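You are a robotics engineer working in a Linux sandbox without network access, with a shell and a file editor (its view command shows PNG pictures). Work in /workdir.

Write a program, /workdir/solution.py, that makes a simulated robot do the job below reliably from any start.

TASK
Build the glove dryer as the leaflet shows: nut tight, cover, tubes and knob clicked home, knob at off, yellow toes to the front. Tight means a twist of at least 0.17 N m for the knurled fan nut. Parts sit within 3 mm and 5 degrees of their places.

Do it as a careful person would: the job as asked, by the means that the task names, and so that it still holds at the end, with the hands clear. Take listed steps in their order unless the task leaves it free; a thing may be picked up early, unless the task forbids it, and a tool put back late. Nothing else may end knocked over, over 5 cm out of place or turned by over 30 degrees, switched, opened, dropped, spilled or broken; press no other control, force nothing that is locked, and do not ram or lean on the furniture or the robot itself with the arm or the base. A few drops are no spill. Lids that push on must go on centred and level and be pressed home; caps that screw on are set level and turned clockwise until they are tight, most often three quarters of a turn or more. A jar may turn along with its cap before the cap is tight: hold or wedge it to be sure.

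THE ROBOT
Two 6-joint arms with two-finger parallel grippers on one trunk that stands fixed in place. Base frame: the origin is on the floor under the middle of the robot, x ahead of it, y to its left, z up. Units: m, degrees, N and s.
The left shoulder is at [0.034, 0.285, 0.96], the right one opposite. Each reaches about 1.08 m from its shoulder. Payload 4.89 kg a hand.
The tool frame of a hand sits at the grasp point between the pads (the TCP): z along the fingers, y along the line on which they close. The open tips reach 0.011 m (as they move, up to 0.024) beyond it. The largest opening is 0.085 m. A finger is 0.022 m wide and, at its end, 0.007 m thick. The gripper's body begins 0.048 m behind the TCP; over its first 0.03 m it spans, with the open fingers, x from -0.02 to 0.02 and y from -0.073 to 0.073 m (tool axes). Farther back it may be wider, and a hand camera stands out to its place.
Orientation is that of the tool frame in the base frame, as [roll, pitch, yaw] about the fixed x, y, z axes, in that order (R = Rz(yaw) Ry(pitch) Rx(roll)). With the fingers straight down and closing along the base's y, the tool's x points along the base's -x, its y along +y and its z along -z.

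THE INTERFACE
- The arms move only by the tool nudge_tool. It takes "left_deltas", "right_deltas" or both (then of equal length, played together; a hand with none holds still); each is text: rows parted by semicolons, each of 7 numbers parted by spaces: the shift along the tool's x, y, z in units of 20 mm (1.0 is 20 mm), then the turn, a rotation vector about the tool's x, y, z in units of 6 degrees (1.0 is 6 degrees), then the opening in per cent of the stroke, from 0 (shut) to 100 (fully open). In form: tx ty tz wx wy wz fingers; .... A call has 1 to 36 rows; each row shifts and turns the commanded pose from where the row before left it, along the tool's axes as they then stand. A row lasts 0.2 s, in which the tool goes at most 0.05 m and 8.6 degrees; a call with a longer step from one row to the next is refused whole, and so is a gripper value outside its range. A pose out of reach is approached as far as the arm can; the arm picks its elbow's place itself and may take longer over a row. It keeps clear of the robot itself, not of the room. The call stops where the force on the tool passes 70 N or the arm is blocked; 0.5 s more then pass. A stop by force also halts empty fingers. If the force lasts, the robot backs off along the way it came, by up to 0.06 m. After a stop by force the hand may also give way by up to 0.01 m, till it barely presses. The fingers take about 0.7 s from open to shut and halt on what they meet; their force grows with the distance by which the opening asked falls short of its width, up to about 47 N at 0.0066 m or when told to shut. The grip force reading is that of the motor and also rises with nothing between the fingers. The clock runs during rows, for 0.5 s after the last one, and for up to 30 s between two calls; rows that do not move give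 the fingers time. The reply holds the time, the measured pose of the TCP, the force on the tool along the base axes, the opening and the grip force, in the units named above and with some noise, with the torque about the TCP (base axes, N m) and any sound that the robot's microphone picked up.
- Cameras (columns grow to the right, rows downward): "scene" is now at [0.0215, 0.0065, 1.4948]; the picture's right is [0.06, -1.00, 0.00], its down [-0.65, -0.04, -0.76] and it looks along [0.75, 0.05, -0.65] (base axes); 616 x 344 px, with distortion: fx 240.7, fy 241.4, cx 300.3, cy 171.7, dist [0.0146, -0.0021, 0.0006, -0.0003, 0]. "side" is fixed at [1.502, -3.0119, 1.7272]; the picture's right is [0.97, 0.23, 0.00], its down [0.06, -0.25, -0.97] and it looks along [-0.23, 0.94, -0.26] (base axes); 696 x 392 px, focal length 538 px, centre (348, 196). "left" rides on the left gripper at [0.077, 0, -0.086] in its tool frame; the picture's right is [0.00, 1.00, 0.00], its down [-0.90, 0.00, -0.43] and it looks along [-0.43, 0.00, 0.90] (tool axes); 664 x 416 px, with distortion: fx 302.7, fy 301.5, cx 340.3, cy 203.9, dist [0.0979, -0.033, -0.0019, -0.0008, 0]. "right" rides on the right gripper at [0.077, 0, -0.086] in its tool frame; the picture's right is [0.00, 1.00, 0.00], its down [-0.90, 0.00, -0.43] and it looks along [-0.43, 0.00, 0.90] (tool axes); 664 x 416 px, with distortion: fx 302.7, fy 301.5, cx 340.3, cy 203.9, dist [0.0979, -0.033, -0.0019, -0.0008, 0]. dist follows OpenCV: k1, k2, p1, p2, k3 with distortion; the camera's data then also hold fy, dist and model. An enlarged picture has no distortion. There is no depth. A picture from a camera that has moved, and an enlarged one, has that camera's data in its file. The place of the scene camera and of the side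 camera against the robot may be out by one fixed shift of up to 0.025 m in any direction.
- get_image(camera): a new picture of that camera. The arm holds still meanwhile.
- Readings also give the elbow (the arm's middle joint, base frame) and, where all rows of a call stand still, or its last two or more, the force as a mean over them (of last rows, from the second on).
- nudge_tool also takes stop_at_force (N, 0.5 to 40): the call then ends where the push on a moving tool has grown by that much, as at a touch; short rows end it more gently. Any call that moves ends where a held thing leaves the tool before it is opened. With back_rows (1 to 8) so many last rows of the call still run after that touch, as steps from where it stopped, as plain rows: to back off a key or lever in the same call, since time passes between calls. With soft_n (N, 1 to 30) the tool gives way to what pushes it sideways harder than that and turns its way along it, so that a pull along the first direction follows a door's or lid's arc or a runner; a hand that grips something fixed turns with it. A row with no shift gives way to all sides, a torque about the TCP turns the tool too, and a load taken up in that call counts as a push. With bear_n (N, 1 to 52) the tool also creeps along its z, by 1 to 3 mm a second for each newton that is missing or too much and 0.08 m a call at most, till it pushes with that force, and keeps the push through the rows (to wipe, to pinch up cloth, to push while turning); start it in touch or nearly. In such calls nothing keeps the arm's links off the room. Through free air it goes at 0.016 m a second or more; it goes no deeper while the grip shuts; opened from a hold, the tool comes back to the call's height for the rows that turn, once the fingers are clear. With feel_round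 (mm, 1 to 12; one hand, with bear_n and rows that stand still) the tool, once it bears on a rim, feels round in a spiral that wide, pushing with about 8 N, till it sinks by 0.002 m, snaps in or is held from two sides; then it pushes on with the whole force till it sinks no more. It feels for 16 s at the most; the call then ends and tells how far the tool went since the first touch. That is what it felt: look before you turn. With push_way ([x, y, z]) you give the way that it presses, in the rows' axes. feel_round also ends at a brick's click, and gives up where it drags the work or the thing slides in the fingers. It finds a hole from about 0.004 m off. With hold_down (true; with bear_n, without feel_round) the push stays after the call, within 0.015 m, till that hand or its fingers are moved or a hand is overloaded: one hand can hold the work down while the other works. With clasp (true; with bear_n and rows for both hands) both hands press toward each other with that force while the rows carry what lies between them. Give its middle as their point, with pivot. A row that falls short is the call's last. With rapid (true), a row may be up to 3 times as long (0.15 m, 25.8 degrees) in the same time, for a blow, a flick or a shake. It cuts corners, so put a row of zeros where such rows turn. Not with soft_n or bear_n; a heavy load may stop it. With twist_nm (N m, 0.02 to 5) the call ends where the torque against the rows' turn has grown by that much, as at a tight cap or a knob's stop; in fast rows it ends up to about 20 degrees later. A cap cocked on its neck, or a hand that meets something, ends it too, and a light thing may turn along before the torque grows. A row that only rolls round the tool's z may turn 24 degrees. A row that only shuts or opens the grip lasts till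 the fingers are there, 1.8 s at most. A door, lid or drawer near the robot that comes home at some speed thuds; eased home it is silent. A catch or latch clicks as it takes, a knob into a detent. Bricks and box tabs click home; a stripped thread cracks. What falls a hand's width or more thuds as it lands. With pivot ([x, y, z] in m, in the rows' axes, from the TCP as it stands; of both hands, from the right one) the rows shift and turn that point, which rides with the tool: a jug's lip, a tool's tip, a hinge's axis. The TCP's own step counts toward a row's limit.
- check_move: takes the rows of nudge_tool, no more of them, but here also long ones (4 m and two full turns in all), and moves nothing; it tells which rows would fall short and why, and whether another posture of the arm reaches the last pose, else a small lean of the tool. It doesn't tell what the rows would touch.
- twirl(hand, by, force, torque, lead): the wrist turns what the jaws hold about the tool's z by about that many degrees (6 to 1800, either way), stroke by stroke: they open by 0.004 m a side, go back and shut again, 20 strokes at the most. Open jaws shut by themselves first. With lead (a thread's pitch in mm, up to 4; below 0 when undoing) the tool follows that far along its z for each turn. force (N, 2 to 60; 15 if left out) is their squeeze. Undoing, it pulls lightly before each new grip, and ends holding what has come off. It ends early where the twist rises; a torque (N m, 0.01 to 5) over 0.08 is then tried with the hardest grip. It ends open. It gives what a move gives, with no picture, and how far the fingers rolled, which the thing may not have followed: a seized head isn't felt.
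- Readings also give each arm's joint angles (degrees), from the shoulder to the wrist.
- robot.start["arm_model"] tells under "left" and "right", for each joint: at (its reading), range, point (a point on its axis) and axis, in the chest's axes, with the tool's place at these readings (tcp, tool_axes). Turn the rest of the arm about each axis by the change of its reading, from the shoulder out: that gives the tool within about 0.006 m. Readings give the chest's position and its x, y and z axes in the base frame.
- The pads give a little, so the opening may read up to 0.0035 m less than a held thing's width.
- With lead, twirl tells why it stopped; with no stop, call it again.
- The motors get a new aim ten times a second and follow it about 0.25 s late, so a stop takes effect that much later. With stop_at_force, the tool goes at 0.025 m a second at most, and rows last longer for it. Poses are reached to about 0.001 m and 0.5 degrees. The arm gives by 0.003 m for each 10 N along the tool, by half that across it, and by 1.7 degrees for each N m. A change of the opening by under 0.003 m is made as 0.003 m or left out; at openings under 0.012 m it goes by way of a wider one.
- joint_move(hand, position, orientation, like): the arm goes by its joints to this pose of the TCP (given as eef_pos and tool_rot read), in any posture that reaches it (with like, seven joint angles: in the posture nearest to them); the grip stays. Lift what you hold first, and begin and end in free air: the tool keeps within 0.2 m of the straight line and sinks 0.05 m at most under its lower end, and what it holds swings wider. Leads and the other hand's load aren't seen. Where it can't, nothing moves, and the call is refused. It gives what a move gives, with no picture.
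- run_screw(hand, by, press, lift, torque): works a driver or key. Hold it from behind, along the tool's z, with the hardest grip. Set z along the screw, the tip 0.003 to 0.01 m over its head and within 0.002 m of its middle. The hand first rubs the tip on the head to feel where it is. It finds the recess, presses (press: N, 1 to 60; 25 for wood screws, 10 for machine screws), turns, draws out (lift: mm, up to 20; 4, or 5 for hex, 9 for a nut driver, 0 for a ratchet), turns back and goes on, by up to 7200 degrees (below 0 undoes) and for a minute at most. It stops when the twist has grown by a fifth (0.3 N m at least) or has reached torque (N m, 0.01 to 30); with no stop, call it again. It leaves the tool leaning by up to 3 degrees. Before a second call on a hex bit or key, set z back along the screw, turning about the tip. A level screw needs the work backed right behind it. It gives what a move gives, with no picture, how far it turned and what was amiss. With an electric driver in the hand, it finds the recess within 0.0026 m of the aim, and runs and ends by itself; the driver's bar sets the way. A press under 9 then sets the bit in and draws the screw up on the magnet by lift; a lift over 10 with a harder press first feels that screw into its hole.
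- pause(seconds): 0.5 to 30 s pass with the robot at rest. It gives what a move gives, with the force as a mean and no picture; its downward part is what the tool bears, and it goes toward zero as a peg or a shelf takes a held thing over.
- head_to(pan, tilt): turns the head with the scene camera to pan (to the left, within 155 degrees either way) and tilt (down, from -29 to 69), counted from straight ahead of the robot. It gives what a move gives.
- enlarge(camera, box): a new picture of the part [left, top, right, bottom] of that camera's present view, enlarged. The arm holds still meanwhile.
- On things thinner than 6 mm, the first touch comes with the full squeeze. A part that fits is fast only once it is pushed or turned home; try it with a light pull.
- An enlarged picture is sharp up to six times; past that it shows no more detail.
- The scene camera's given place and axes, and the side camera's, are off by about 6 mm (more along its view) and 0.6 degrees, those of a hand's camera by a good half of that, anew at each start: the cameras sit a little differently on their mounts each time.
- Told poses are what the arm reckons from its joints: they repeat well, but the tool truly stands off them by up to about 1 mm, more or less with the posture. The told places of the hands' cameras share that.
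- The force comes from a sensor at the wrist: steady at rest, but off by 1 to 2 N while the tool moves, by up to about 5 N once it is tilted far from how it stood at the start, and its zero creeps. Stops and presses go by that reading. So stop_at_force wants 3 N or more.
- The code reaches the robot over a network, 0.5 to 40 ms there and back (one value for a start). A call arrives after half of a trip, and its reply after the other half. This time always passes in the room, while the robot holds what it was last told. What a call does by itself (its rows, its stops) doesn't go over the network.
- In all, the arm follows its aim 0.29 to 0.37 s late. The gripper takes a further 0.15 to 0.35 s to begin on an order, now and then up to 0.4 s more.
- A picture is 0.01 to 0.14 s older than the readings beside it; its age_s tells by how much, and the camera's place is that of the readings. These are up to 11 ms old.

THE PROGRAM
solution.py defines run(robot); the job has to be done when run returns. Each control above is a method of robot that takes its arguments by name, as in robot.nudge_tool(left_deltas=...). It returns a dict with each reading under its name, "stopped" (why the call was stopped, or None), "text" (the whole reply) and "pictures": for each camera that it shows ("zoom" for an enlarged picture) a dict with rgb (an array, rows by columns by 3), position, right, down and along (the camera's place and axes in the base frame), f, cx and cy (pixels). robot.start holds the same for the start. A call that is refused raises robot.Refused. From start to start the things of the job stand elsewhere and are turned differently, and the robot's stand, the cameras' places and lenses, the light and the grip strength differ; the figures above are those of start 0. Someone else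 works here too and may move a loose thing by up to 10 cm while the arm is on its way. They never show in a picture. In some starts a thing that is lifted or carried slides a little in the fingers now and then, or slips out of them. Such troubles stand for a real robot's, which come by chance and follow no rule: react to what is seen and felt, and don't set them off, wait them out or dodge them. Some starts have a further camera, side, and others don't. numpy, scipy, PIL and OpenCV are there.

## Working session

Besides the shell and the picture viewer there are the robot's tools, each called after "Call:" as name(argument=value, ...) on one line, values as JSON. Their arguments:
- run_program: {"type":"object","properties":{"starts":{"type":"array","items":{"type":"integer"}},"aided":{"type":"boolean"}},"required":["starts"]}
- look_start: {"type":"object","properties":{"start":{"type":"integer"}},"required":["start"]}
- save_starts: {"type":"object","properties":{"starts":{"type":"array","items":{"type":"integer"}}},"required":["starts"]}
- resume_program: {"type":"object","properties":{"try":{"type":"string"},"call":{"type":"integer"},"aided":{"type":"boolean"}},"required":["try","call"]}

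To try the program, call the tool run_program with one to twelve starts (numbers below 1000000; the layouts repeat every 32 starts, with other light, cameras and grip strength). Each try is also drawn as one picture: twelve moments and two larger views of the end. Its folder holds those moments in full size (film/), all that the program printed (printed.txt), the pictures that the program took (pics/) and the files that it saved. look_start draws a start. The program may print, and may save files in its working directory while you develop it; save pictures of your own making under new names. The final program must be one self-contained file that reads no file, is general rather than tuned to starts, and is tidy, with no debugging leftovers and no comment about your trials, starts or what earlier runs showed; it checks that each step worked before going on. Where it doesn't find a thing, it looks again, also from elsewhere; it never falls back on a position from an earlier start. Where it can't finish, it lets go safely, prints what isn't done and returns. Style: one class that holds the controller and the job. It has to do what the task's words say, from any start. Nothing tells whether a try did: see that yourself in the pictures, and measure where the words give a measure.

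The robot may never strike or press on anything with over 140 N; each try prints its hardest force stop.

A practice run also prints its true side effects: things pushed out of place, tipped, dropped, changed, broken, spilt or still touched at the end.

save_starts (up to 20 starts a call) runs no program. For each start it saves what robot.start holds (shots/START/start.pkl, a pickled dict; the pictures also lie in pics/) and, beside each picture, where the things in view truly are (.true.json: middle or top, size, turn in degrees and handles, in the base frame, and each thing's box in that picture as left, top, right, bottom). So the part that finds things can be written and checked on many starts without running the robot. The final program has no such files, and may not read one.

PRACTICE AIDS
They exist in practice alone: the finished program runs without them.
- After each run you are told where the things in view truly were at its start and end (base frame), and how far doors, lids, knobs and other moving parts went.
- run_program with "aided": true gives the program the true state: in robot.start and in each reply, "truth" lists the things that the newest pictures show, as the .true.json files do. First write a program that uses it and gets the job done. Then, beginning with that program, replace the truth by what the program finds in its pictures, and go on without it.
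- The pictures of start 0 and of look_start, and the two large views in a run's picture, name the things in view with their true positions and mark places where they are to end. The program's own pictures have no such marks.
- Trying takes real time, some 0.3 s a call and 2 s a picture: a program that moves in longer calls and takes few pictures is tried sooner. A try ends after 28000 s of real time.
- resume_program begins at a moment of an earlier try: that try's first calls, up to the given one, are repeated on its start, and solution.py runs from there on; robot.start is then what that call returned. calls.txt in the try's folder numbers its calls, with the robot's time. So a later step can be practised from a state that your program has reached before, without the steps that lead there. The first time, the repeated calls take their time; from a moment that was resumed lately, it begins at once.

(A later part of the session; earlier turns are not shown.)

```bash
cd /workdir; cat src/c_*.py
```

```text
# --------------------------------------------------------------------------------------
# The gripper
# --------------------------------------------------------------------------------------

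STROKE, PLAY = 0.085, 0.014
FINGER_BALLS = 12
CAMERA_MOUNT = shift(0.077, 0, -0.086) @ turn("y", -25.5) @ turn("z", 90)


def finger_reach(opening):
    """How far the finger tips reach beyond the tool's point."""
    return np.sqrt(0.0575 ** 2 - (opening / 2 - 0.0055) ** 2) - 0.033


def finger_screens(opening):
    """Triangles, in the tool's frame, behind which the hand's camera sees nothing."""
    half, tip = opening / 2 / MM, finger_reach(opening) / MM
    skins = [block(12, 7.5, tip - 45, tip + 1, "dark", (0, side * (half + 7), 0)) for side in (-1, 1)]
    skins += [block(17, 24, tip - 85, tip - 38, "dark", (0, side * (half + 16), 0)) for side in (-1, 1)]
    return np.concatenate([skin[0] for skin in skins])


def finger_pads(opening):
    """The two pads as the hand's camera sees them, in the tool's frame."""
    half, tip = opening / 2 / MM, finger_reach(opening) / MM - 3.5
    return solid(*(block(10, thickness / 2, tip - 34.1, tip, "dark", (0.65, side * (half + middle), 0))
                   for side in (-1, 1) for middle, thickness in ((0.65, 1.9), (4.3, 5.4))))


@functools.lru_cache(None)
def hand_balls(opening):
    """Balls (x, y, z, radius in the tool's frame) that fill the hand, the finger ends first."""
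    half, tip = opening / 2 / MM, finger_reach(opening) / MM
    pairs = [(x, y) for x in (-1, 1) for y in (-1, 1)]
    ends = [(7.5 * x, y * (half + 3.5), tip - 3.5, 3.8) for x, y in pairs]
    ends += [(4.5 * x, y * (half + 6.5), tip - back, 7.5) for x, y in pairs for back in (13, 28)]
    rest = [(5 * x, y * (half + 6), tip - 44, 11) for x, y in pairs]
    for y in (-1, 1):
        rest += [(0, y * (half + 22), tip - 54, 15), (0, y * (half / 2 + 42), -59, 17), (0, y * 52, -80, 21)]
    rest += [(0, y, -68, 22) for y in (-25, 0, 25)] + [(0, 0, -135, 42), (0, 0, -165, 44), (0, 0, -200, 48)]
    rest += [(26 * np.cos(angle), 26 * np.sin(angle), -100, 14) for angle in np.radians(range(0, 360, 45))]
    rest += [(-46, 6 * y, -91 + 9 * z, 15) for y, z in pairs] + [(85, 0, -90, 24), (55, 0, -105, 18)]
    return np.array(ends + rest) * MM


# --------------------------------------------------------------------------------------
# The dryer's parts. Each has its origin under its axis and stands along z as it is built in.
# The base's front is toward its -y.
# --------------------------------------------------------------------------------------

ALL_ROUND = np.arange(0, 360, 15)
ACROSS_X, ACROSS_Y = (90, 270), (0, 180)
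ON_SIDE, ON_HEAD = turn("y", 90), turn("y", 180)
DECK = 61
FRONT_SPIGOTS, REAR_SPIGOTS = [(-110, -52), (110, -52)], [(-95, 55), (95, 55)]
SHORT, LONG, NUT_HEIGHT = 80, 140, 11


def grips(width, height, depth, yaws, tilts=range(-90, 91, 10), at_y=0, squeeze=0, penalty=0.0):
    """Ways to pinch a part at that height, so deep between the pads, from above or from a side.

    Near the foot a tilted finger is shifted or raised, so that its corner stays off the table.
    """
    found = []
    for yaw, tilt in itertools.product(yaws, tilts):
        slant = np.clip(1.5 * np.sin(np.radians(2 * tilt)), -1, 1)
        shifts = [(0, 0, 0.0)] if height > 15 or not tilt % 90 else [(2, -5, 0.0), (5.5, 0, 1.5)]
        for rise, aside, shallow in shifts:
            pinch = shift(0, at_y * MM, (height + rise * abs(slant)) * MM) @ hand_down(yaw, tilt)
            found.append(Record(pose=pinch @ shift(aside * slant * MM, 0, depth * MM - finger_reach(width * MM)),
                                width=width * MM, opening=min(width * MM + PLAY, STROKE), squeeze=squeeze * MM,
                                penalty=penalty + shallow))
    return found


def flip(height):
    """The turn that stands a part which is so high on its head."""
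    return shift(0, 0, height * MM) @ ON_HEAD


def flipped(holds, height):
    return [Record(**{**vars(grip), "pose": flip(height) @ grip.pose}) for grip in holds]


def from_both_ends(holds, height):
    return holds + flipped(holds, height)


def fitted(grip, mesh):
    """A grip with the hand's shape, and how far the hand draws back to be clear of the part and to view it."""
    grip.balls = hand_balls(grip.opening)
    grip.clear = finger_reach(grip.opening) - apply(inverse(grip.pose), mesh.corners)[:, 2].min() + 5 * MM
    grip.back = max(0.06, grip.clear + 0.02)
    return grip


def clears_part(grip, lumps):
    """Whether the open hand can come up to the grip without touching the part itself."""
    stations = grip.pose @ shift(0, 0, -np.arange(0, 0.05, 0.008))
    return (distance_to(lumps, apply(stations, grip.balls[:, :3])) - grip.balls[:, 3]).min() > 2.5 * MM


def rest_on(mesh, tipped, period, wobble=0):
    """A way to rest on a level top. It looks the same after a turn by period; wobble is its doubt in degrees."""
    corners = apply(tipped, mesh.corners)
    middle = (corners.min(0) + corners.max(0)) / 2 * (lean(tipped) > 1)
    return Record(pose=shift(-middle[0], -middle[1], -corners[:, 2].min()) @ tipped, period=period, wobble=wobble)


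def kind(name, colour, skins, lumps, holds=(), period=0, push=10, presses=(), two_ended=False, tumbles=(), squashed=()):
    """A kind of part. It looks the same after a turn by period (0: it is round), and push (N) seats it.

    A part that has to click home has presses: ways to set the finger tips on its top.
    tumbles are the ways in which it may rest when it is not upright; squashed is a soft part's shape in the fingers.
    """
    mesh = solid(*skins)
    spins = turn("z", np.arange(0, 360, period) if period else ALL_ROUND)
    if two_ended:
        spins = np.concatenate([spins, spins @ shift(0, 0, 2 * mesh.centre[2]) @ turn("x", 180)])
    return Record(name=name, colour=colour, mesh=mesh, lumps=lumps, period=period, spins=spins, push=push,
                  two_ended=two_ended, mesh_in_hand=solid(*squashed) if squashed else mesh,
                  grips=[grip for grip in holds if clears_part(fitted(grip, mesh), lumps)],
                  presses=[fitted(grip, mesh) for grip in presses if lean(grip.pose) > 125],
                  rests=[rest_on(mesh, *way) for way in [(np.eye(4), period), *tumbles]])


def base_kind():
    bends = np.radians([0, 30, 60, 90])
    rim = [(4.5 * (1 - np.cos(bend)), 4.5 * (1 - np.sin(bend))) for bend in bends]
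    rim += [(DECK - height, inset) for height, inset in rim[::-1]]
    skins = [loft([(height, 150 - inset, 100 - inset, 0) for height, inset in rim] + [(DECK, 0)], "green", sides=4),
             loft([(DECK, 23.2), (64, 23.2), (65, 22.2), (65, 0)], "dark"),
             loft([(65, 3), (94, 3), (94, 0)], "metal", sides=12),
             loft([(DECK, 2.5), (71, 2.5), (71, 0)], "metal", (0, -68, 0), 12),
             loft([(DECK, 23, 12, 0), (79, 23, 12, 0), (79, 20.5, 10, 0), (62, 19.5, 9, 0), (62, 0)],
                  "green", (0, 72, 0), 4)]
    lumps = [lump(150, 100, 0, DECK, 4), lump(3, 3, DECK, 94), lump(23, 12, DECK, 79, 1, (0, 72))]
    for x, y in FRONT_SPIGOTS + REAR_SPIGOTS:
        skins.append(loft([(DECK, 14.9), (87, 14.9), (91, 12.8), (91, 11.4), (91, 0)],
                          "green green green grille", (x, y, 0), 24))
        lumps.append(lump(15, 15, DECK, 91, at=(x, y)))
    return kind("base", "green", skins, lumps, period=360)


def ring(outer, inner, height, paint, bevel=0.0, oval=0.0):
    rings = [(0, inner + bevel), (0, outer), (height, outer), (height, inner + bevel)]
    rings += [(height - bevel, inner), (bevel, inner)] * bool(bevel) + rings[:1]
    return loft([(at, radius + oval, radius - oval, 0) for at, radius in rings], paint)


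def tube_kind(name, length):
    holds = grips(36, length - 26, 10, [0]) + grips(36, length - 14, 5, [0], penalty=1.0)
    return kind(name, "plain", [ring(18, 15.1, length, "plain")], [lump(18, 18, 0, length)], holds, push=37,
                presses=grips(26, length + 4, 4, [0]), two_ended=True, tumbles=[(ON_SIDE, 180)])


BASE = base_kind()
FAN = kind("fan", "plain",
           [loft([(0, 3), (0, 21), (18, 21), (18, 16), (18, 8.1), (18, 3), (0, 3)],
                 "plain blades plain blades plain plain")],
           [lump(21, 21, 0, 18)], from_both_ends(grips(42, 6, 4, [0]), 18), tumbles=[(ON_SIDE, 360), (ON_HEAD, 0)])
NUT = kind("fan nut", "yellow",
           [loft([(0, 3), (0, 9), (1, 9), (1, 12), (11, 12), (11, 3), (0, 3)], "brass")],
           [lump(12, 12, 0, 11)], from_both_ends(grips(24.5, 6, 4, [0]), 11), push=6, tumbles=[(ON_SIDE, 180)])
FILTER = kind("filter", "plain", [ring(29, 23.2, 38, "plain pleats")], [lump(29, 29, 0, 38)],
              grips(58, 22, 8, [0], squeeze=54), push=6, two_ended=True, tumbles=[(ON_SIDE, 180)])
COVER = kind("cover", "dark",
             [loft([(0, 0), (0, 33.2), (8, 33.2), (35, 33.2), (43, 33.2), (45, 31.2), (45, 11.3), (61, 11.3), (61, 0)],
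                   "dark dark slots dark dark dark dark dark")],
             [lump(33.2, 33.2, 0, 45), lump(11.5, 11.5, 45, 61)],
             grips(23.6, 53, 4, [0], [-10, 0, 10]) + from_both_ends(grips(66.4, 31, 8, [0], penalty=0.3), 45),
             push=37, presses=grips(0, 65, 4, [0]), tumbles=[(ON_SIDE, 360), (ON_HEAD, 0, 8)])
KNOB_MARK = solid(patch(1.5, 6.5, "red", (0, 7.5, 16.3)))
KNOB = kind("knob", "plain",
            [loft([(0, 3), (0, 16), (16, 14.2), (16, 0)], "plain"), loft([(0, 0), (0, 3)], "dark"), KNOB_MARK.skin],
            [lump(15.5, 15.5, 0, 16)], grips(30, 9, 4, ALL_ROUND) + flipped(grips(31, 7, 4, ALL_ROUND), 16),
            period=360, push=44, presses=grips(0, 20, 4, ALL_ROUND), tumbles=[(turn("y", 93), 360, 3), (ON_HEAD, 0)])
CARTRIDGE = kind("cartridge", "purple", [block(17.5, 7.5, 0, 40, "purple")], [lump(18, 8, 0, 40, 1)],
                 grips(16, 32, 7, ACROSS_Y) + grips(36, 32, 4, ACROSS_X), period=180, push=37, two_ended=True,
                 tumbles=[(ON_SIDE, 180), (turn("x", 90), 180)])
COLLAR = kind("collar", "orange", [ring(24, 15.3, 12, "orange", 1.3)], [lump(24, 24, 0, 12)],
              grips(48, 6.5, 4, [0], squeeze=44.5), push=5, two_ended=True, tumbles=[(ON_SIDE, 180)],
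              squashed=[ring(24, 15.3, 12, "orange", 1.3, oval=1.4)])
SHORT_TUBE, LONG_TUBE = tube_kind("short tube", SHORT), tube_kind("long tube", LONG)
GLOVE = kind("glove nozzle", "blue",
             [loft([(0, 0), (0, 22), (20, 22), (30, 23.6, 16.3, 0), (44, 26.7, 9, 0), (68, 26.7, 7.6, 0),
                    (78, 22, 6.3, 0), (83, 13, 5, 0), (83, 0)], "blue")],
             [lump(22, 22, 0, 28), lump(27, 10, 28, 83)],
             grips(17, 60, 10, ACROSS_Y) + grips(53.5, 58, 8, ACROSS_X, penalty=1.0)
             + grips(44, 14, 5, ALL_ROUND, penalty=1.0), period=180, tumbles=[(turn("x", 100), 360, 8)])
BOOT = kind("boot nozzle", "yellow",
            [loft([(0, 0), (0, 22), (20, 22), (32, 21.5, 23.3, -2), (44, 21, 30.8, -10.7), (54, 19.5, 35, -17),
                   (58.5, 16.6, 32.6, -17), (60, 14, 30, -17), (60, 0, 0, -17)], "yellow")]
            + [patch(9, 1.3, "stripe", (0, y, 60.1)) for y in range(2, -39, -8)],
            [lump(22, 22, 0, 38), lump(21, 35, 38, 60, at=(0, -16))],
            grips(43, 35, 9, ACROSS_X) + grips(41, 52, 6, ACROSS_X, at_y=-17, penalty=1.0)
            + grips(70, 52, 6, ACROSS_Y, at_y=-17, penalty=2.0)
            + grips(44, 16, 5, ALL_ROUND, penalty=1.0) + flipped(grips(44, 50, 6, ACROSS_X + ACROSS_Y), 60),
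            period=360, tumbles=[(ON_SIDE, 360, 8), (turn("y", -90), 360, 8), (ON_HEAD, 360, 3)])


def site(part_kind, x, y, seat, entry):
    """A part's place on the base: its foot rests at the height seat and first meets its mate at entry.

    A filled place is felt_home if its part slid all the way down under a light push, fast once the part
    has clicked or is screwed on, and checked once its views have shown the part to sit right;
    mends counts how often the part was pushed or turned for that.
    """
    return Record(kind=part_kind, pose=shift(x * MM, y * MM, seat * MM), travel=(entry - seat) * MM,
                  filled=False, felt_home=False, fast=False, checked=False, views=[], close_up=None, mends=0)


def leaflet_steps():
    """The places to fill, step by step as the leaflet orders them."""
    return [[site(FAN, 0, 0, 65, 94)],
            [site(NUT, 0, 0, 83, 94)],
            [site(FILTER, 0, 0, DECK, 94)],
            [site(COVER, 0, 0, DECK, 99)],
            [site(KNOB, 0, -68, DECK, 71), site(CARTRIDGE, 0, 72, DECK, 79)],
            [site(COLLAR, x, y, DECK, 91) for x, y in FRONT_SPIGOTS + REAR_SPIGOTS],
            [site(SHORT_TUBE, x, y, 73, 91) for x, y in FRONT_SPIGOTS]
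            + [site(LONG_TUBE, x, y, 73, 91) for x, y in REAR_SPIGOTS],
            [site(GLOVE, x, y, 53 + SHORT, 73 + SHORT) for x, y in FRONT_SPIGOTS]
            + [site(BOOT, x, y, 53 + LONG, 73 + LONG) for x, y in REAR_SPIGOTS]]
```

```bash
cd /workdir; cat src/d_*.py
```

```text
# --------------------------------------------------------------------------------------
# Finding parts in pictures
# --------------------------------------------------------------------------------------

TABLE_GUESS = 0.74
CELL, LAYER = 4 * MM, 8 * MM
GRID_CORNER, GRID_SIZE = np.array([0.3, -0.7]), (250, 350)


def ramp(values, zero, one):
    return np.clip((values - zero) / (one - zero), 0, 1)


def tones(rgb):
    """Each pixel's hue (degrees), depth of colour (0 to 1) and brightness (0 to 255)."""
    hue, _, value = cv2.split(cv2.cvtColor(rgb.astype(np.float32), cv2.COLOR_RGB2HSV))
    return hue, (value - rgb.min(-1)) / (value + 25), value


def colour_maps(rgb):
    """How well each pixel suits each paint (0 to 255), judged against the table's wood and the glare on it."""
    hue, depth, value = tones(rgb)
    woody = (np.abs(hue - 38) < 14) & (depth > 0.17) & (depth < 0.55) & (value > 130)
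    wood = [38, 0.35, 200]
    if woody.mean() > 0.08:
        woody &= depth * value > 0.65 * np.percentile((depth * value)[woody], 90)
        wood = [np.median(channel[woody]) for channel in (hue, depth, value)]
    near_hue, near_depth, near_value = tones(cv2.medianBlur(rgb, 61))
    glare = (near_value > wood[2] - 10) & (near_depth < wood[1]) & (np.abs(near_hue - wood[0] - 10) < 22)
    ground_hue = np.where(glare, np.maximum(near_hue, wood[0]), wood[0])
    ground_depth = np.where(glare, np.maximum(near_depth, 0.4 * wood[1]), wood[1])

    def hues(middle, half):
        return ramp(np.abs(wrap(hue - middle)), half + 3, half - 3)

    vivid = ramp(depth - ground_depth, 0.08, 0.22)
    green = hues(130, 55) * ramp(depth, 0.05, 0.11)
    blue = hues(212, 23) * ramp(depth, 0.15, 0.3)
    plain = ramp(depth / wood[1], 0.8, 0.45) * (1 - green)
    washed_out = glare * ramp(np.abs(depth - near_depth), 0.1, 0.05) * ramp(depth, 0.04, 0.08) * (value > 240)
    pale_ground = (glare * ramp(near_depth, 0.05, 0.08) * ramp(depth / (near_depth + 0.01), 0.4, 0.65)
                   * ramp(value / (near_value + 1), 0.85, 0.93))
    # In warm light the leaflet's paper is as pale as that, but it has dark print close by.
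    unprinted = ramp(cv2.erode(value, np.ones((25, 25))) / (near_value + 1), 0.7, 0.82)
    maps = dict(green=green, blue=blue, plain=plain, plain_apart=plain * (1 - pale_ground),
                purple=hues(292, 42) * ramp(depth, 0.1, 0.2),
                orange=hues((ground_hue - 1) / 2, (ground_hue - 1) / 2) * vivid,
                yellow=np.maximum(hues(wood[0] + 15, 20) * vivid,
                                  hues(wood[0] + 22, 12) * ramp(depth, 0.12, 0.25) * (1 - washed_out)),
                red=hues(0, 16) * ramp(depth, 0.1, 0.3),
                dark=ramp(value / wood[2], 0.6, 0.4) * ramp(depth, 0.5, 0.3) * (1 - green),
                wood=np.maximum(hues(wood[0], 14) * (1 - plain) * (1 - vivid) * ramp(value / wood[2], 0.3, 0.5),
                                np.maximum(washed_out, plain * pale_ground * unprinted)))
    maps["brass"] = np.maximum(maps["yellow"] + maps["orange"], ramp(rgb.min(-1), 190, 235)).clip(0, 1)
    return {paint: (255 * suits).astype(np.uint8) for paint, suits in maps.items()}


def search_map(view, paint):
    """The colour map in which a paint is searched for; the plain parts' one leaves out wood that glare makes pale."""
    return view.colours["plain_apart" if paint == "plain" else paint]


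def make_view(picture, hand, tool, opening):
    """A hand camera's picture, prepared for fitting. Its pose is the told one until it is calibrated."""
    told, axes = shift(*picture["position"]), np.stack([picture[axis] for axis in ("right", "down", "along")], -1)
    told[:3, :3] = Rotation.from_matrix(axes).as_matrix()
    rgb = np.ascontiguousarray(picture["rgb"])
    pyramid = {1: cv2.GaussianBlur(rgb, (0, 0), 0.6), 2: cv2.pyrDown(rgb)}
    for step in (4, 8):
        pyramid[step] = cv2.pyrDown(pyramid[step // 2])
    return Record(hand=hand, tool=tool, opening=opening, told=told, pose=told,
                  pyramid=pyramid, colours=colour_maps(pyramid[2]), size=np.array(rgb.shape[1::-1]),
                  focal=picture["f"], centre=np.array([picture["cx"], picture["cy"]]) - 0.5,
                  fingers=apply(inverse(told) @ tool, finger_screens(opening)))


def screens_in(view, things):
    """The triangles that the fingers and these things (mesh, pose) turn toward a camera."""
    posed = [(mesh, inverse(view.pose) @ pose) for mesh, pose in things]
    return np.concatenate([view.fingers] + [apply(pose, mesh.triangles[facing(mesh, pose)]) for mesh, pose in posed])


def paint_match(mesh, pose, sightings):
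    """How well the colours in the pictures suit the mesh's paints, each paint counting alike."""
    suits = {}
    for sighting in sightings:
        view, place = sighting.view, inverse(sighting.view.pose) @ pose
        front = facing(mesh, place)
        walls = np.concatenate([apply(place, mesh.triangles[front]), sighting.screens])
        for paint in set(mesh.paints[front]) & set(view.colours):
            points = apply(place, surface_points(mesh, np.flatnonzero(front & (mesh.paints == paint)), 40)[0])
            pixels = project(view, points)
            pixels = pixels[in_sight(view, pixels) & ~covered(points, walls)]
            if len(pixels):
                suits.setdefault(paint, []).extend(sample(view.colours[paint], pixels / 2) / 255)
    return np.mean([np.mean(values) for values in suits.values()]) if suits else 0.0


def locate(mesh, pose, views, spread, steps, hiding=(), frame=None, count=160):
    """Refine a mesh's pose. spread is its doubt along and about the frame's axes (mm, degrees) and in size (%)."""
    centre = shift(*mesh.centre)
    frame = shift(*(pose @ centre)[:3, 3]) if frame is None else frame

    def pose_at(values):
        return frame @ twist(values) @ inverse(frame) @ pose

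    def sighting(view):
        seen_from = inverse(view.pose)
        return Record(mesh=mesh, view=view, screens=screens_in(view, hiding), place=lambda values: (
            seen_from @ pose_at(values) @ centre @ np.diag([1 + values[6]] * 3 + [1]) @ inverse(centre)))

    sightings = [sighting(view) for view in views]
    result = fit(sightings, np.maximum(spread, 0.01) * [MM, MM, MM, 1, 1, 1, 0.01], steps, count)
    result.pose = pose_at(result.values)
    result.match = paint_match(mesh, result.pose, sightings)
    result.score = result.support * (0.3 + 0.7 * result.match)
    return result


def turn_to_mark(pose, views):
    """The knob's pose turned so that its red mark lies where the pictures show it."""
    poses = pose @ turn("z", np.arange(0, 360, 6))
    mark = np.array([(0, along, 16) for along in (5, 7, 9, 11)]) * MM
    redness = sum(sample(view.colours["red"], project(view, apply(inverse(view.pose) @ poses, mark)) / 2).sum(1)
                  for view in views)
    return poses[np.argmax(redness + np.roll(redness, 1) + np.roll(redness, -1))] if redness.max() > 200 else pose


def trim_to_mark(pose, view, hiding):
    """The knob's pose turned so that its mark runs as it does in a much enlarged view."""
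    result = locate(KNOB_MARK, pose, [view], [0.7, 0.7, 0, 0, 0, 4, 3], (8, 4, 4, 2, 2), hiding)
    return pose @ turn("z", result.values[5]) if result.score > 0.5 and result.seen > 30 else pose


def best_views(views, mesh, pose, count):
    """The views that show most of a mesh, and show it largest."""
    def worth(view):
        points = apply(inverse(view.pose) @ pose, mesh.corners[::7])
        share = in_sight(view, project(view, points)).mean()
        return (share > 0.3) * share ** 2 * view.focal / norm(points).mean()

    return [view for view in sorted(views, key=worth, reverse=True)[:count] if worth(view) > 0]


def seen_from_above(view, paint, height):
    """A colour map laid on the grid at that height, and which cells the picture covers."""
    grid = inverse(view.pose) @ shift(*GRID_CORNER, height)
    lens = np.array([[view.focal, 0, view.centre[0]], [0, view.focal, view.centre[1]], [0, 0, 2]])
    warp = lens @ np.stack([grid[:3, 0] * CELL, grid[:3, 1] * CELL, grid[:3, 3]], -1)
    both = cv2.merge([search_map(view, paint), np.full_like(view.colours[paint], 255)])
    laid = cv2.warpPerspective(both, warp, GRID_SIZE, flags=cv2.INTER_LINEAR | cv2.WARP_INVERSE_MAP)
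    xs, ys = (np.arange(size, dtype=np.float32) for size in GRID_SIZE)
    ahead = (warp[2, 0] * xs + warp[2, 2]) + (warp[2, 1] * ys)[:, None] > 0
    return laid[..., 0] * ahead / np.float32(255), laid[..., 1] * ahead / np.float32(255)


def colour_layer(views, paint, height):
    """For each cell at that height, the share of the views that show this paint there."""
    suits, seen = np.zeros((2, *GRID_SIZE[::-1]), np.float32)
    for view in views:
        more_suits, more_seen = seen_from_above(view, paint, height)
        suits += more_suits
        seen += more_seen
    return suits / (seen + 0.4)


def likely_poses(part_kind, rest, top, count):
    """Poses on a level top at which the part's surface has its colour and the air round it has not."""
    mesh = part_kind.mesh
    corners = apply(rest.pose, mesh.corners)
    span = int((norm(corners[:, :2]).max() + 10 * MM) / CELL)
    heights = np.arange(LAYER / 2, corners[:, 2].max() + 10 * MM, LAYER)
    z, y, x = np.meshgrid(heights, *[np.arange(-span, span + 1) * CELL] * 2, indexing="ij")
    shown = np.isin(mesh.paints, (part_kind.colour, "brass")) & (mesh.normals @ rest.pose[2, :3] > -0.3)
    points, normals = surface_points(mesh, np.flatnonzero(shown), 3000)
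    yaws = np.arange(0, rest.period or 1, 15)
    scores = []
    for yaw in yaws:
        pose = turn("z", yaw) @ rest.pose
        cells = np.floor(apply(pose, points - 2 * MM * normals) / [CELL, CELL, LAYER] + [span + 0.5, span + 0.5, 0])
        weights = np.zeros(x.shape, np.float32)
        np.add.at(weights, tuple(np.maximum(cells.T[::-1], 0).astype(int)), 1 / len(points))
        around = np.abs(distance_to(lumps_at(pose, part_kind.lumps), np.stack([x, y, z], -1)) - 7 * MM) < 4 * MM
        weights -= around / around.sum()
        scores.append(sum(cv2.filter2D(top.layer(part_kind.colour, level), -1, kernel)
                          for level, kernel in enumerate(weights)))
    best, best_yaw = np.max(scores, 0) * top.free, yaws[np.argmax(scores, 0)]
    rows, columns = np.nonzero((best >= cv2.dilate(best, np.ones((9, 9)))) & (best > max(0.06, 0.35 * best.max())))
    return [shift(*GRID_CORNER + CELL * np.array([columns[k], rows[k]]), top.height)
            @ turn("z", best_yaw[rows[k], columns[k]]) @ rest.pose
            for k in np.argsort(-best[rows, columns])[:count]]


def level_top(views, height, paint, free=True):
    """A level top of that paint, with the colours seen in the layers over it and the cells where a part may rest."""
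    layer = functools.lru_cache(40)(lambda colour, level: colour_layer(views, colour, height + (level + 0.5) * LAYER))
    return Record(height=height, layer=layer, free=free, bare=colour_layer(views, paint, height))


def find_base(views, dryer):
    """The base, with what is built onto it so far, in the views of a survey; None if it is not seen."""
    rest, table = Record(pose=np.eye(4), period=180), level_top(views, TABLE_GUESS, "wood")
    fits = [locate(dryer, pose @ turn("z", yaw), best_views(views, BASE.mesh, pose, 10),
                   [10, 10, 3, 0, 0, 5, 0], (8, 8, 4, 4, 2, 2), count=300)
            for pose in likely_poses(BASE, rest, table, 1) for yaw in (0, 180)]
    best = max(fits, key=lambda result: result.support, default=None)
    return best if best and best.support > 0.25 else None


def calibrate(base_views, pad_views, base):
    """The base's pose, and how each hand's camera sits on its mount, from views of the base and the finger pads."""
    mounts = {hand: np.eye(4) for hand in HANDS}

    def base_at(values):
        return base @ twist(np.r_[values[:3], 0, 0, values[3]])

    def mount_at(values, hand):
        return mounts[hand] @ twist(values[4 + 6 * HANDS.index(hand):][:6])

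    def sighting(view, mesh, screens, pose_at):
        return Record(mesh=mesh, view=view, screens=screens,
                      place=lambda values: inverse(view.told @ mount_at(values, view.hand)) @ pose_at(values))

    of_base = [sighting(view, BASE.mesh, view.fingers, base_at) for view in base_views]
    of_pads = [sighting(view, finger_pads(view.opening), view.fingers[:0], lambda _, view=view: view.tool)
               for view in pad_views]
    for sightings, steps in ((of_base, (8, 4, 2, 2)), (of_base + of_pads, (4, 2, 2, 1, 1))):
        values = fit(sightings, [5 * MM] * 3 + [2] + ([3 * MM] * 3 + [0.4] * 3) * 2, steps, 400).values
        base, mounts = base_at(values), {hand: mount_at(values, hand) for hand in HANDS}
    return base, mounts


def cell_values(grid, points):
    """What a map of the table holds under these points."""
    columns, rows = np.moveaxis(np.rint((points[..., :2] - GRID_CORNER) / CELL).astype(int), -1, 0)
    return grid[np.clip(rows, 0, GRID_SIZE[1] - 1), np.clip(columns, 0, GRID_SIZE[0] - 1)]


def fence(points, margin):
    """Evenly spaced points on a line that runs round these flat points at that distance."""
    ways = turn("z", np.arange(0, 361, 15))[:, :2, 0]
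    posts = points[np.argmax(points @ ways.T, 0)] + margin * ways
    along = np.r_[0, np.cumsum(norm(np.diff(posts, axis=0)))]
    return np.stack([np.interp(np.linspace(0, along[-1], 60), along, posts[:, k]) for k in (0, 1)], -1)


def stands_out(part_kind, pose, views):
    """The share of what lies just outside a part's outline that has another colour than the part, or is brighter."""
    alike = [1.0]
    for view in views:
        corners = project(view, apply(inverse(view.pose) @ pose, part_kind.mesh.corners))
        pixels = fence(corners, 5)
        outside, inside = (sample(view.pyramid[2], line / 2).max(-1) + 10 for line in (pixels, fence(corners, -4)))
        suits = sample(search_map(view, part_kind.colour), pixels / 2) / 255 * ramp(outside / inside, 1.45, 1.2)
        alike.extend(suits[in_sight(view, pixels)])
    return 1 - np.mean(alike)


def loose(part_kind, pose, wobble=0, lift=0.014):
    """A loose part. wobble is the doubt about its lean (degrees), lift how far it has to rise to be free."""
    return Record(kind=part_kind, pose=pose, wobble=wobble, lift=lift, score=0.0)


def doubt_about(part):
    """The spread for locating a loose part near where it is believed to be."""
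    turns = part.kind.period or 10 < lean(part.pose) < 170
    return [3, 3, part.wobble / 2, part.wobble, part.wobble, 6 * bool(turns), 1.5]


def find_parts(views, places, dryer, known, doubted, anywhere):
    """A loose part for each of these places. Those known are looked for where they were.

    The others are looked for as parts are laid out on a table or, with anywhere, also fallen over or on
    the dryer. A find counts for less where a close look has failed to show such a part (doubted).
    """
    found, missing = [], [place.kind for place in places]

    def accept(candidates):
        candidates = list(candidates)
        for part, other in itertools.product(candidates, doubted):
            if part.kind is other.kind and norm(apply(part.pose - other.pose, [part.kind.mesh.centre])[0]) < 8 * MM:
                part.score *= 0.7
        for part in sorted(candidates, key=lambda part: -part.score * (1.15 if part.kind is LONG_TUBE else 1)):
            index = next((k for k, other in enumerate(missing) if other is part.kind), None)
            if part.score > 0.25 and index is not None and not any(overlap(part, other) for other in found):
                found.append(part)
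                del missing[index]

    accept(examine(part, views, dryer) for part in known)
    height = dryer.pose[2, 3]
    over_table, over_deck = (distance_to(dryer.lumps, grid_points(height + up * MM)) for up in (10, DECK + 10))
    tops = [level_top(views, height, "wood", over_table > 5 * MM)]
    if anywhere and missing:
        tops.append(level_top(views, height + DECK * MM, "green", (over_table < 0) & (over_deck > 3 * MM)))
    guesses = []
    for part_kind in {entry.name: entry for entry in missing}.values():
        rests = part_kind.rests if anywhere or part_kind in (SHORT_TUBE, LONG_TUBE) else part_kind.rests[:1]
        for top, rest in itertools.product(tops, rests):
            for pose in likely_poses(part_kind, rest, top, 30):
                ground = cell_values(top.bare, fence(apply(pose, part_kind.mesh.corners)[:, :2], 12 * MM))
                trust = ramp(np.mean(ground > 0.2), 0.25, 0.65) if top is tops[0] else 0.9
                guesses.append((loose(part_kind, pose, rest.wobble), trust * (1 if rest is rests[0] else 0.95)))
        guesses += [(loose(part_kind, dryer.pose @ place.pose @ shift(0, 0, up), 4, place.travel + 0.012), 0.95)
                    for place in places if anywhere and place.kind is part_kind for up in (0, place.travel)]
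    accept(examine(part, views, dryer, trust) for part, trust in guesses
           if trust > 0.4 and not any(overlap(part, other) for other in found))
    return found


def nearby(pose):
    """A pose and others round it, from which a fit may get past a shadow or a wrong edge."""
    ways = 8 * MM * turn("z", np.arange(0, 360, 60))[:, :2, 0]
    return [pose, *shift(*ways.T) @ pose]


def examine(part, views, dryer, trust=1.0):
    """A part fitted to a survey's views, near a pose at which it may rest. Out of reach, it counts for less."""
    part_kind, pose, mesh, hiding = part.kind, part.pose, part.kind.mesh, [(dryer.mesh, dryer.pose)]
    views, starts = best_views(views, mesh, pose, 6), [pose]
    if part_kind is BOOT and not 10 < lean(pose) < 170:
        starts = pose @ turn("z", np.arange(0, 360, 30))
    elif mesh.centre[2] > 35 * MM and 45 < lean(pose) < 135 and stands_out(part_kind, pose, views) > 0.5:
        starts = pose @ shift(0, 0, np.arange(-24, 25, 12) * MM)
    spread = np.multiply(doubt_about(part), [1.3] * 6 + [0])
    result = max((locate(mesh, start, views, spread, (2, 2), hiding, count=80) for start in starts),
                 key=lambda result: result.score * stands_out(part_kind, result.pose, views))
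    if part_kind.colour not in ("plain", "dark") and result.match > 0.3 and result.support < 0.7:
        result = max((locate(mesh, start, views, spread, (2, 2), hiding, count=80) for start in nearby(result.pose)),
                     key=lambda result: result.support * result.score)
    if result.match > 0.2:
        pose = turn_to_mark(result.pose, views) if part_kind is KNOB else result.pose
        result = locate(mesh, pose, views, doubt_about(part), (1, 1), hiding, count=80)
    found = loose(part_kind, result.pose, part.wobble, part.lift)
    lowest = apply(result.pose, mesh.corners)[:, 2].min() - dryer.pose[2, 3]
    reach = min(norm((apply(result.pose, [mesh.centre])[0] - shoulder_of(hand))[:2]) for hand in HANDS)
    found.score = (result.score * trust * min(1.0, result.seen / 60) * ramp(lowest, -12 * MM, -5 * MM)
                   * ramp(stands_out(part_kind, result.pose, views), 0.2, 0.9) * (1 - 0.4 * ramp(reach, 1.1, 1.13)))
    return found


def best_fit(mesh, starts, views, spread, **options):
    return max((locate(mesh, start, views, spread, (2, 2, 1, 1), count=200, **options) for start in starts),
               key=lambda result: result.score)


def find_in_hand(part_kind, pose, view):
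    """A held part, which may have slid or swung round between the pads."""
    mesh, pinch = part_kind.mesh_in_hand, view.tool @ shift(0, 0, 0.015)
    across = unit(np.cross(pinch[:3, 1], UP))
    frame = pinch.copy()
    frame[:3, :3] = np.stack([across, np.cross(UP, across), UP], -1)
    slides = shift(0, 0, -np.arange(0, min(0.04, 1.6 * mesh.centre[2]), 0.006)) @ pose
    best = best_fit(mesh, [pose], [view], [0.7, 0.5, 1.3, 0.3, 0.6, 0.3, 1.5], frame=frame)
    slid = best_fit(mesh, slides, [view], [0.7, 0.5, 3, 0.3, 2, 0.3, 3], frame=frame)
    change = inverse(frame) @ slid.pose @ inverse(pose) @ frame
    if (change[2, 3] < -2.5 * MM or lean(change) > 4.5) and slid.score > max(best.score + 0.06, 0.35):
        best = slid
    if best.score < 0.4:
        swings = pinch @ turn("y", np.arange(-40, 41, 10)) @ inverse(pinch)
        starts = swings[:, None] @ np.concatenate([slides[::2], shift(0, 0, [0.006, 0.013]) @ pose])
        swung = best_fit(mesh, starts.reshape(-1, 4, 4), [view], [3, 0.5, 3, 0.3, 4, 0.3, 1], frame=frame)
        if swung.score > max(best.score + 0.12, 0.42):
            best = swung
    return best


def find_at_place(place, dryer, views, close_up):
    """A part at its place on the dryer, with how far it is beside and above it (m), leans and is turned (degrees)."""
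    part_kind, pose, hiding = place.kind, dryer.pose @ place.pose, [(dryer.mesh, dryer.pose)]
    mesh, spread = part_kind.mesh, [0.8, 0.8, 3, 1, 1, 5 * bool(part_kind.period), 3]
    starts = pose @ shift(0, 0, np.arange(0, 0.001 if place.fast else place.travel + 0.004, 0.006))
    if part_kind is KNOB:
        starts = [turn_to_mark(start, views) for start in starts]
    best = best_fit(mesh, starts, views, spread, hiding=hiding)
    if close_up:
        best.pose = trim_to_mark(best.pose, close_up, hiding)
    if part_kind in (GLOVE, BOOT) and best.score < 0.45:
        turned = pose @ turn("z", np.arange(15, part_kind.period, 15))
        best = best_fit(mesh, [best.pose, *turned], views, spread, hiding=hiding)
    if not place.fast and best.score < 0.55 and (best.pose - pose)[2, 3] > 5 * MM:
        ways = turn("z", np.arange(0, 360, 45))
        cocked = [pose @ ways @ shift(aside * MM, 0, place.travel - sunk * MM) @ turn("y", angle) @ inverse(ways)
                  for aside, sunk, angle in ((7, 0, 0), (3, 3, 15), (1, 5, 30))]
        other = best_fit(mesh, np.concatenate(cocked), views, [2, 2, 2, 6, 6, 0, 1], hiding=hiding)
        best = other if other.score > best.score + 0.08 else best
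    miss = inverse(pose) @ best.pose
    offset = apply(miss, [mesh.centre])[0] - mesh.centre
    best.beside, best.above, best.leans = norm(offset[:2]), offset[2], lean(miss)
    best.turned = wrap(heading(miss[:3, 0]), part_kind.period) if part_kind in (KNOB, GLOVE, BOOT) else 0.0
    return best


def overlap(first, second):
    def reaches_into(part, other):
        core = (part.kind.mesh.corners + part.kind.mesh.centre) / 2
        return distance_to(lumps_at(other.pose, other.kind.lumps), apply(part.pose, core)).min() < 0

    return reaches_into(first, second) or reaches_into(second, first)


def grid_points(height):
    rows, columns = np.indices(GRID_SIZE[::-1])
    return np.stack([*(GRID_CORNER + CELL * np.stack([columns, rows], -1)).transpose(2, 0, 1), 0 * rows + height], -1)


def distance_map(region):
    """The distance from each cell to a region of cells; below zero inside it."""
    inside, outside = (cv2.distanceTransform(cells.astype(np.uint8), cv2.DIST_L2, 5) for cells in (region, ~region))
    return np.clip((outside - inside) * CELL, -1, 1)


def largest_patch(cells):
    count, labels, facts, _ = cv2.connectedComponentsWithStats(cells.astype(np.uint8))
    return labels == 1 + np.argmax(facts[1:, cv2.CC_STAT_AREA]) if count > 1 else cells


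def wide_patches(cells, width):
    return cv2.morphologyEx(cells.astype(np.uint8), cv2.MORPH_OPEN, np.ones((width, width))) > 0


def hull_of(cells):
    return cv2.fillConvexPoly(np.zeros(cells.shape, np.uint8), cv2.convexHull(np.argwhere(cells)[:, ::-1]), 1) > 0


def map_table(views, height, known, earlier):
    """Distances to the table's edge, to low things that are not among the known lumps, and to the leaflet.

    As a floor may look like the table, its top is only trusted between places where things have been seen to stand.
    """
    wood, above = colour_layer(views, "wood", height), colour_layer(views, "wood", height + 0.04)
    gaps = distance_to(known, grid_points(height + 0.008))
    surely_top, maybe_top = (hull_of(largest_patch(wide_patches(cv2.blur(wood, (3, 3)) > share, 5)) | (gaps < -0.004))
                             for share in (0.7, 0.45))
    strange = gaps > 0.02
    ahead = grid_points(height)[..., 0]
    hidden = wide_patches(strange & (cv2.blur(wood, (5, 5)) < 0.3), 11)
    behind_work = maybe_top & (ahead > ahead[surely_top].mean() - 0.1)
    leaflet = hidden & (distance_map(largest_patch(wide_patches(hidden & behind_work, 7))) < 0.15)
    stood_on = hull_of((gaps < 0.012) | (earlier.stood_on if earlier else False))
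    clutter = wide_patches(strange & maybe_top & (above < 0.25), 2)
    return Record(height=height, stood_on=stood_on, edge=distance_map(~(surely_top & stood_on)),
                  leaflet=distance_map(leaflet), clutter=distance_map(clutter))
```

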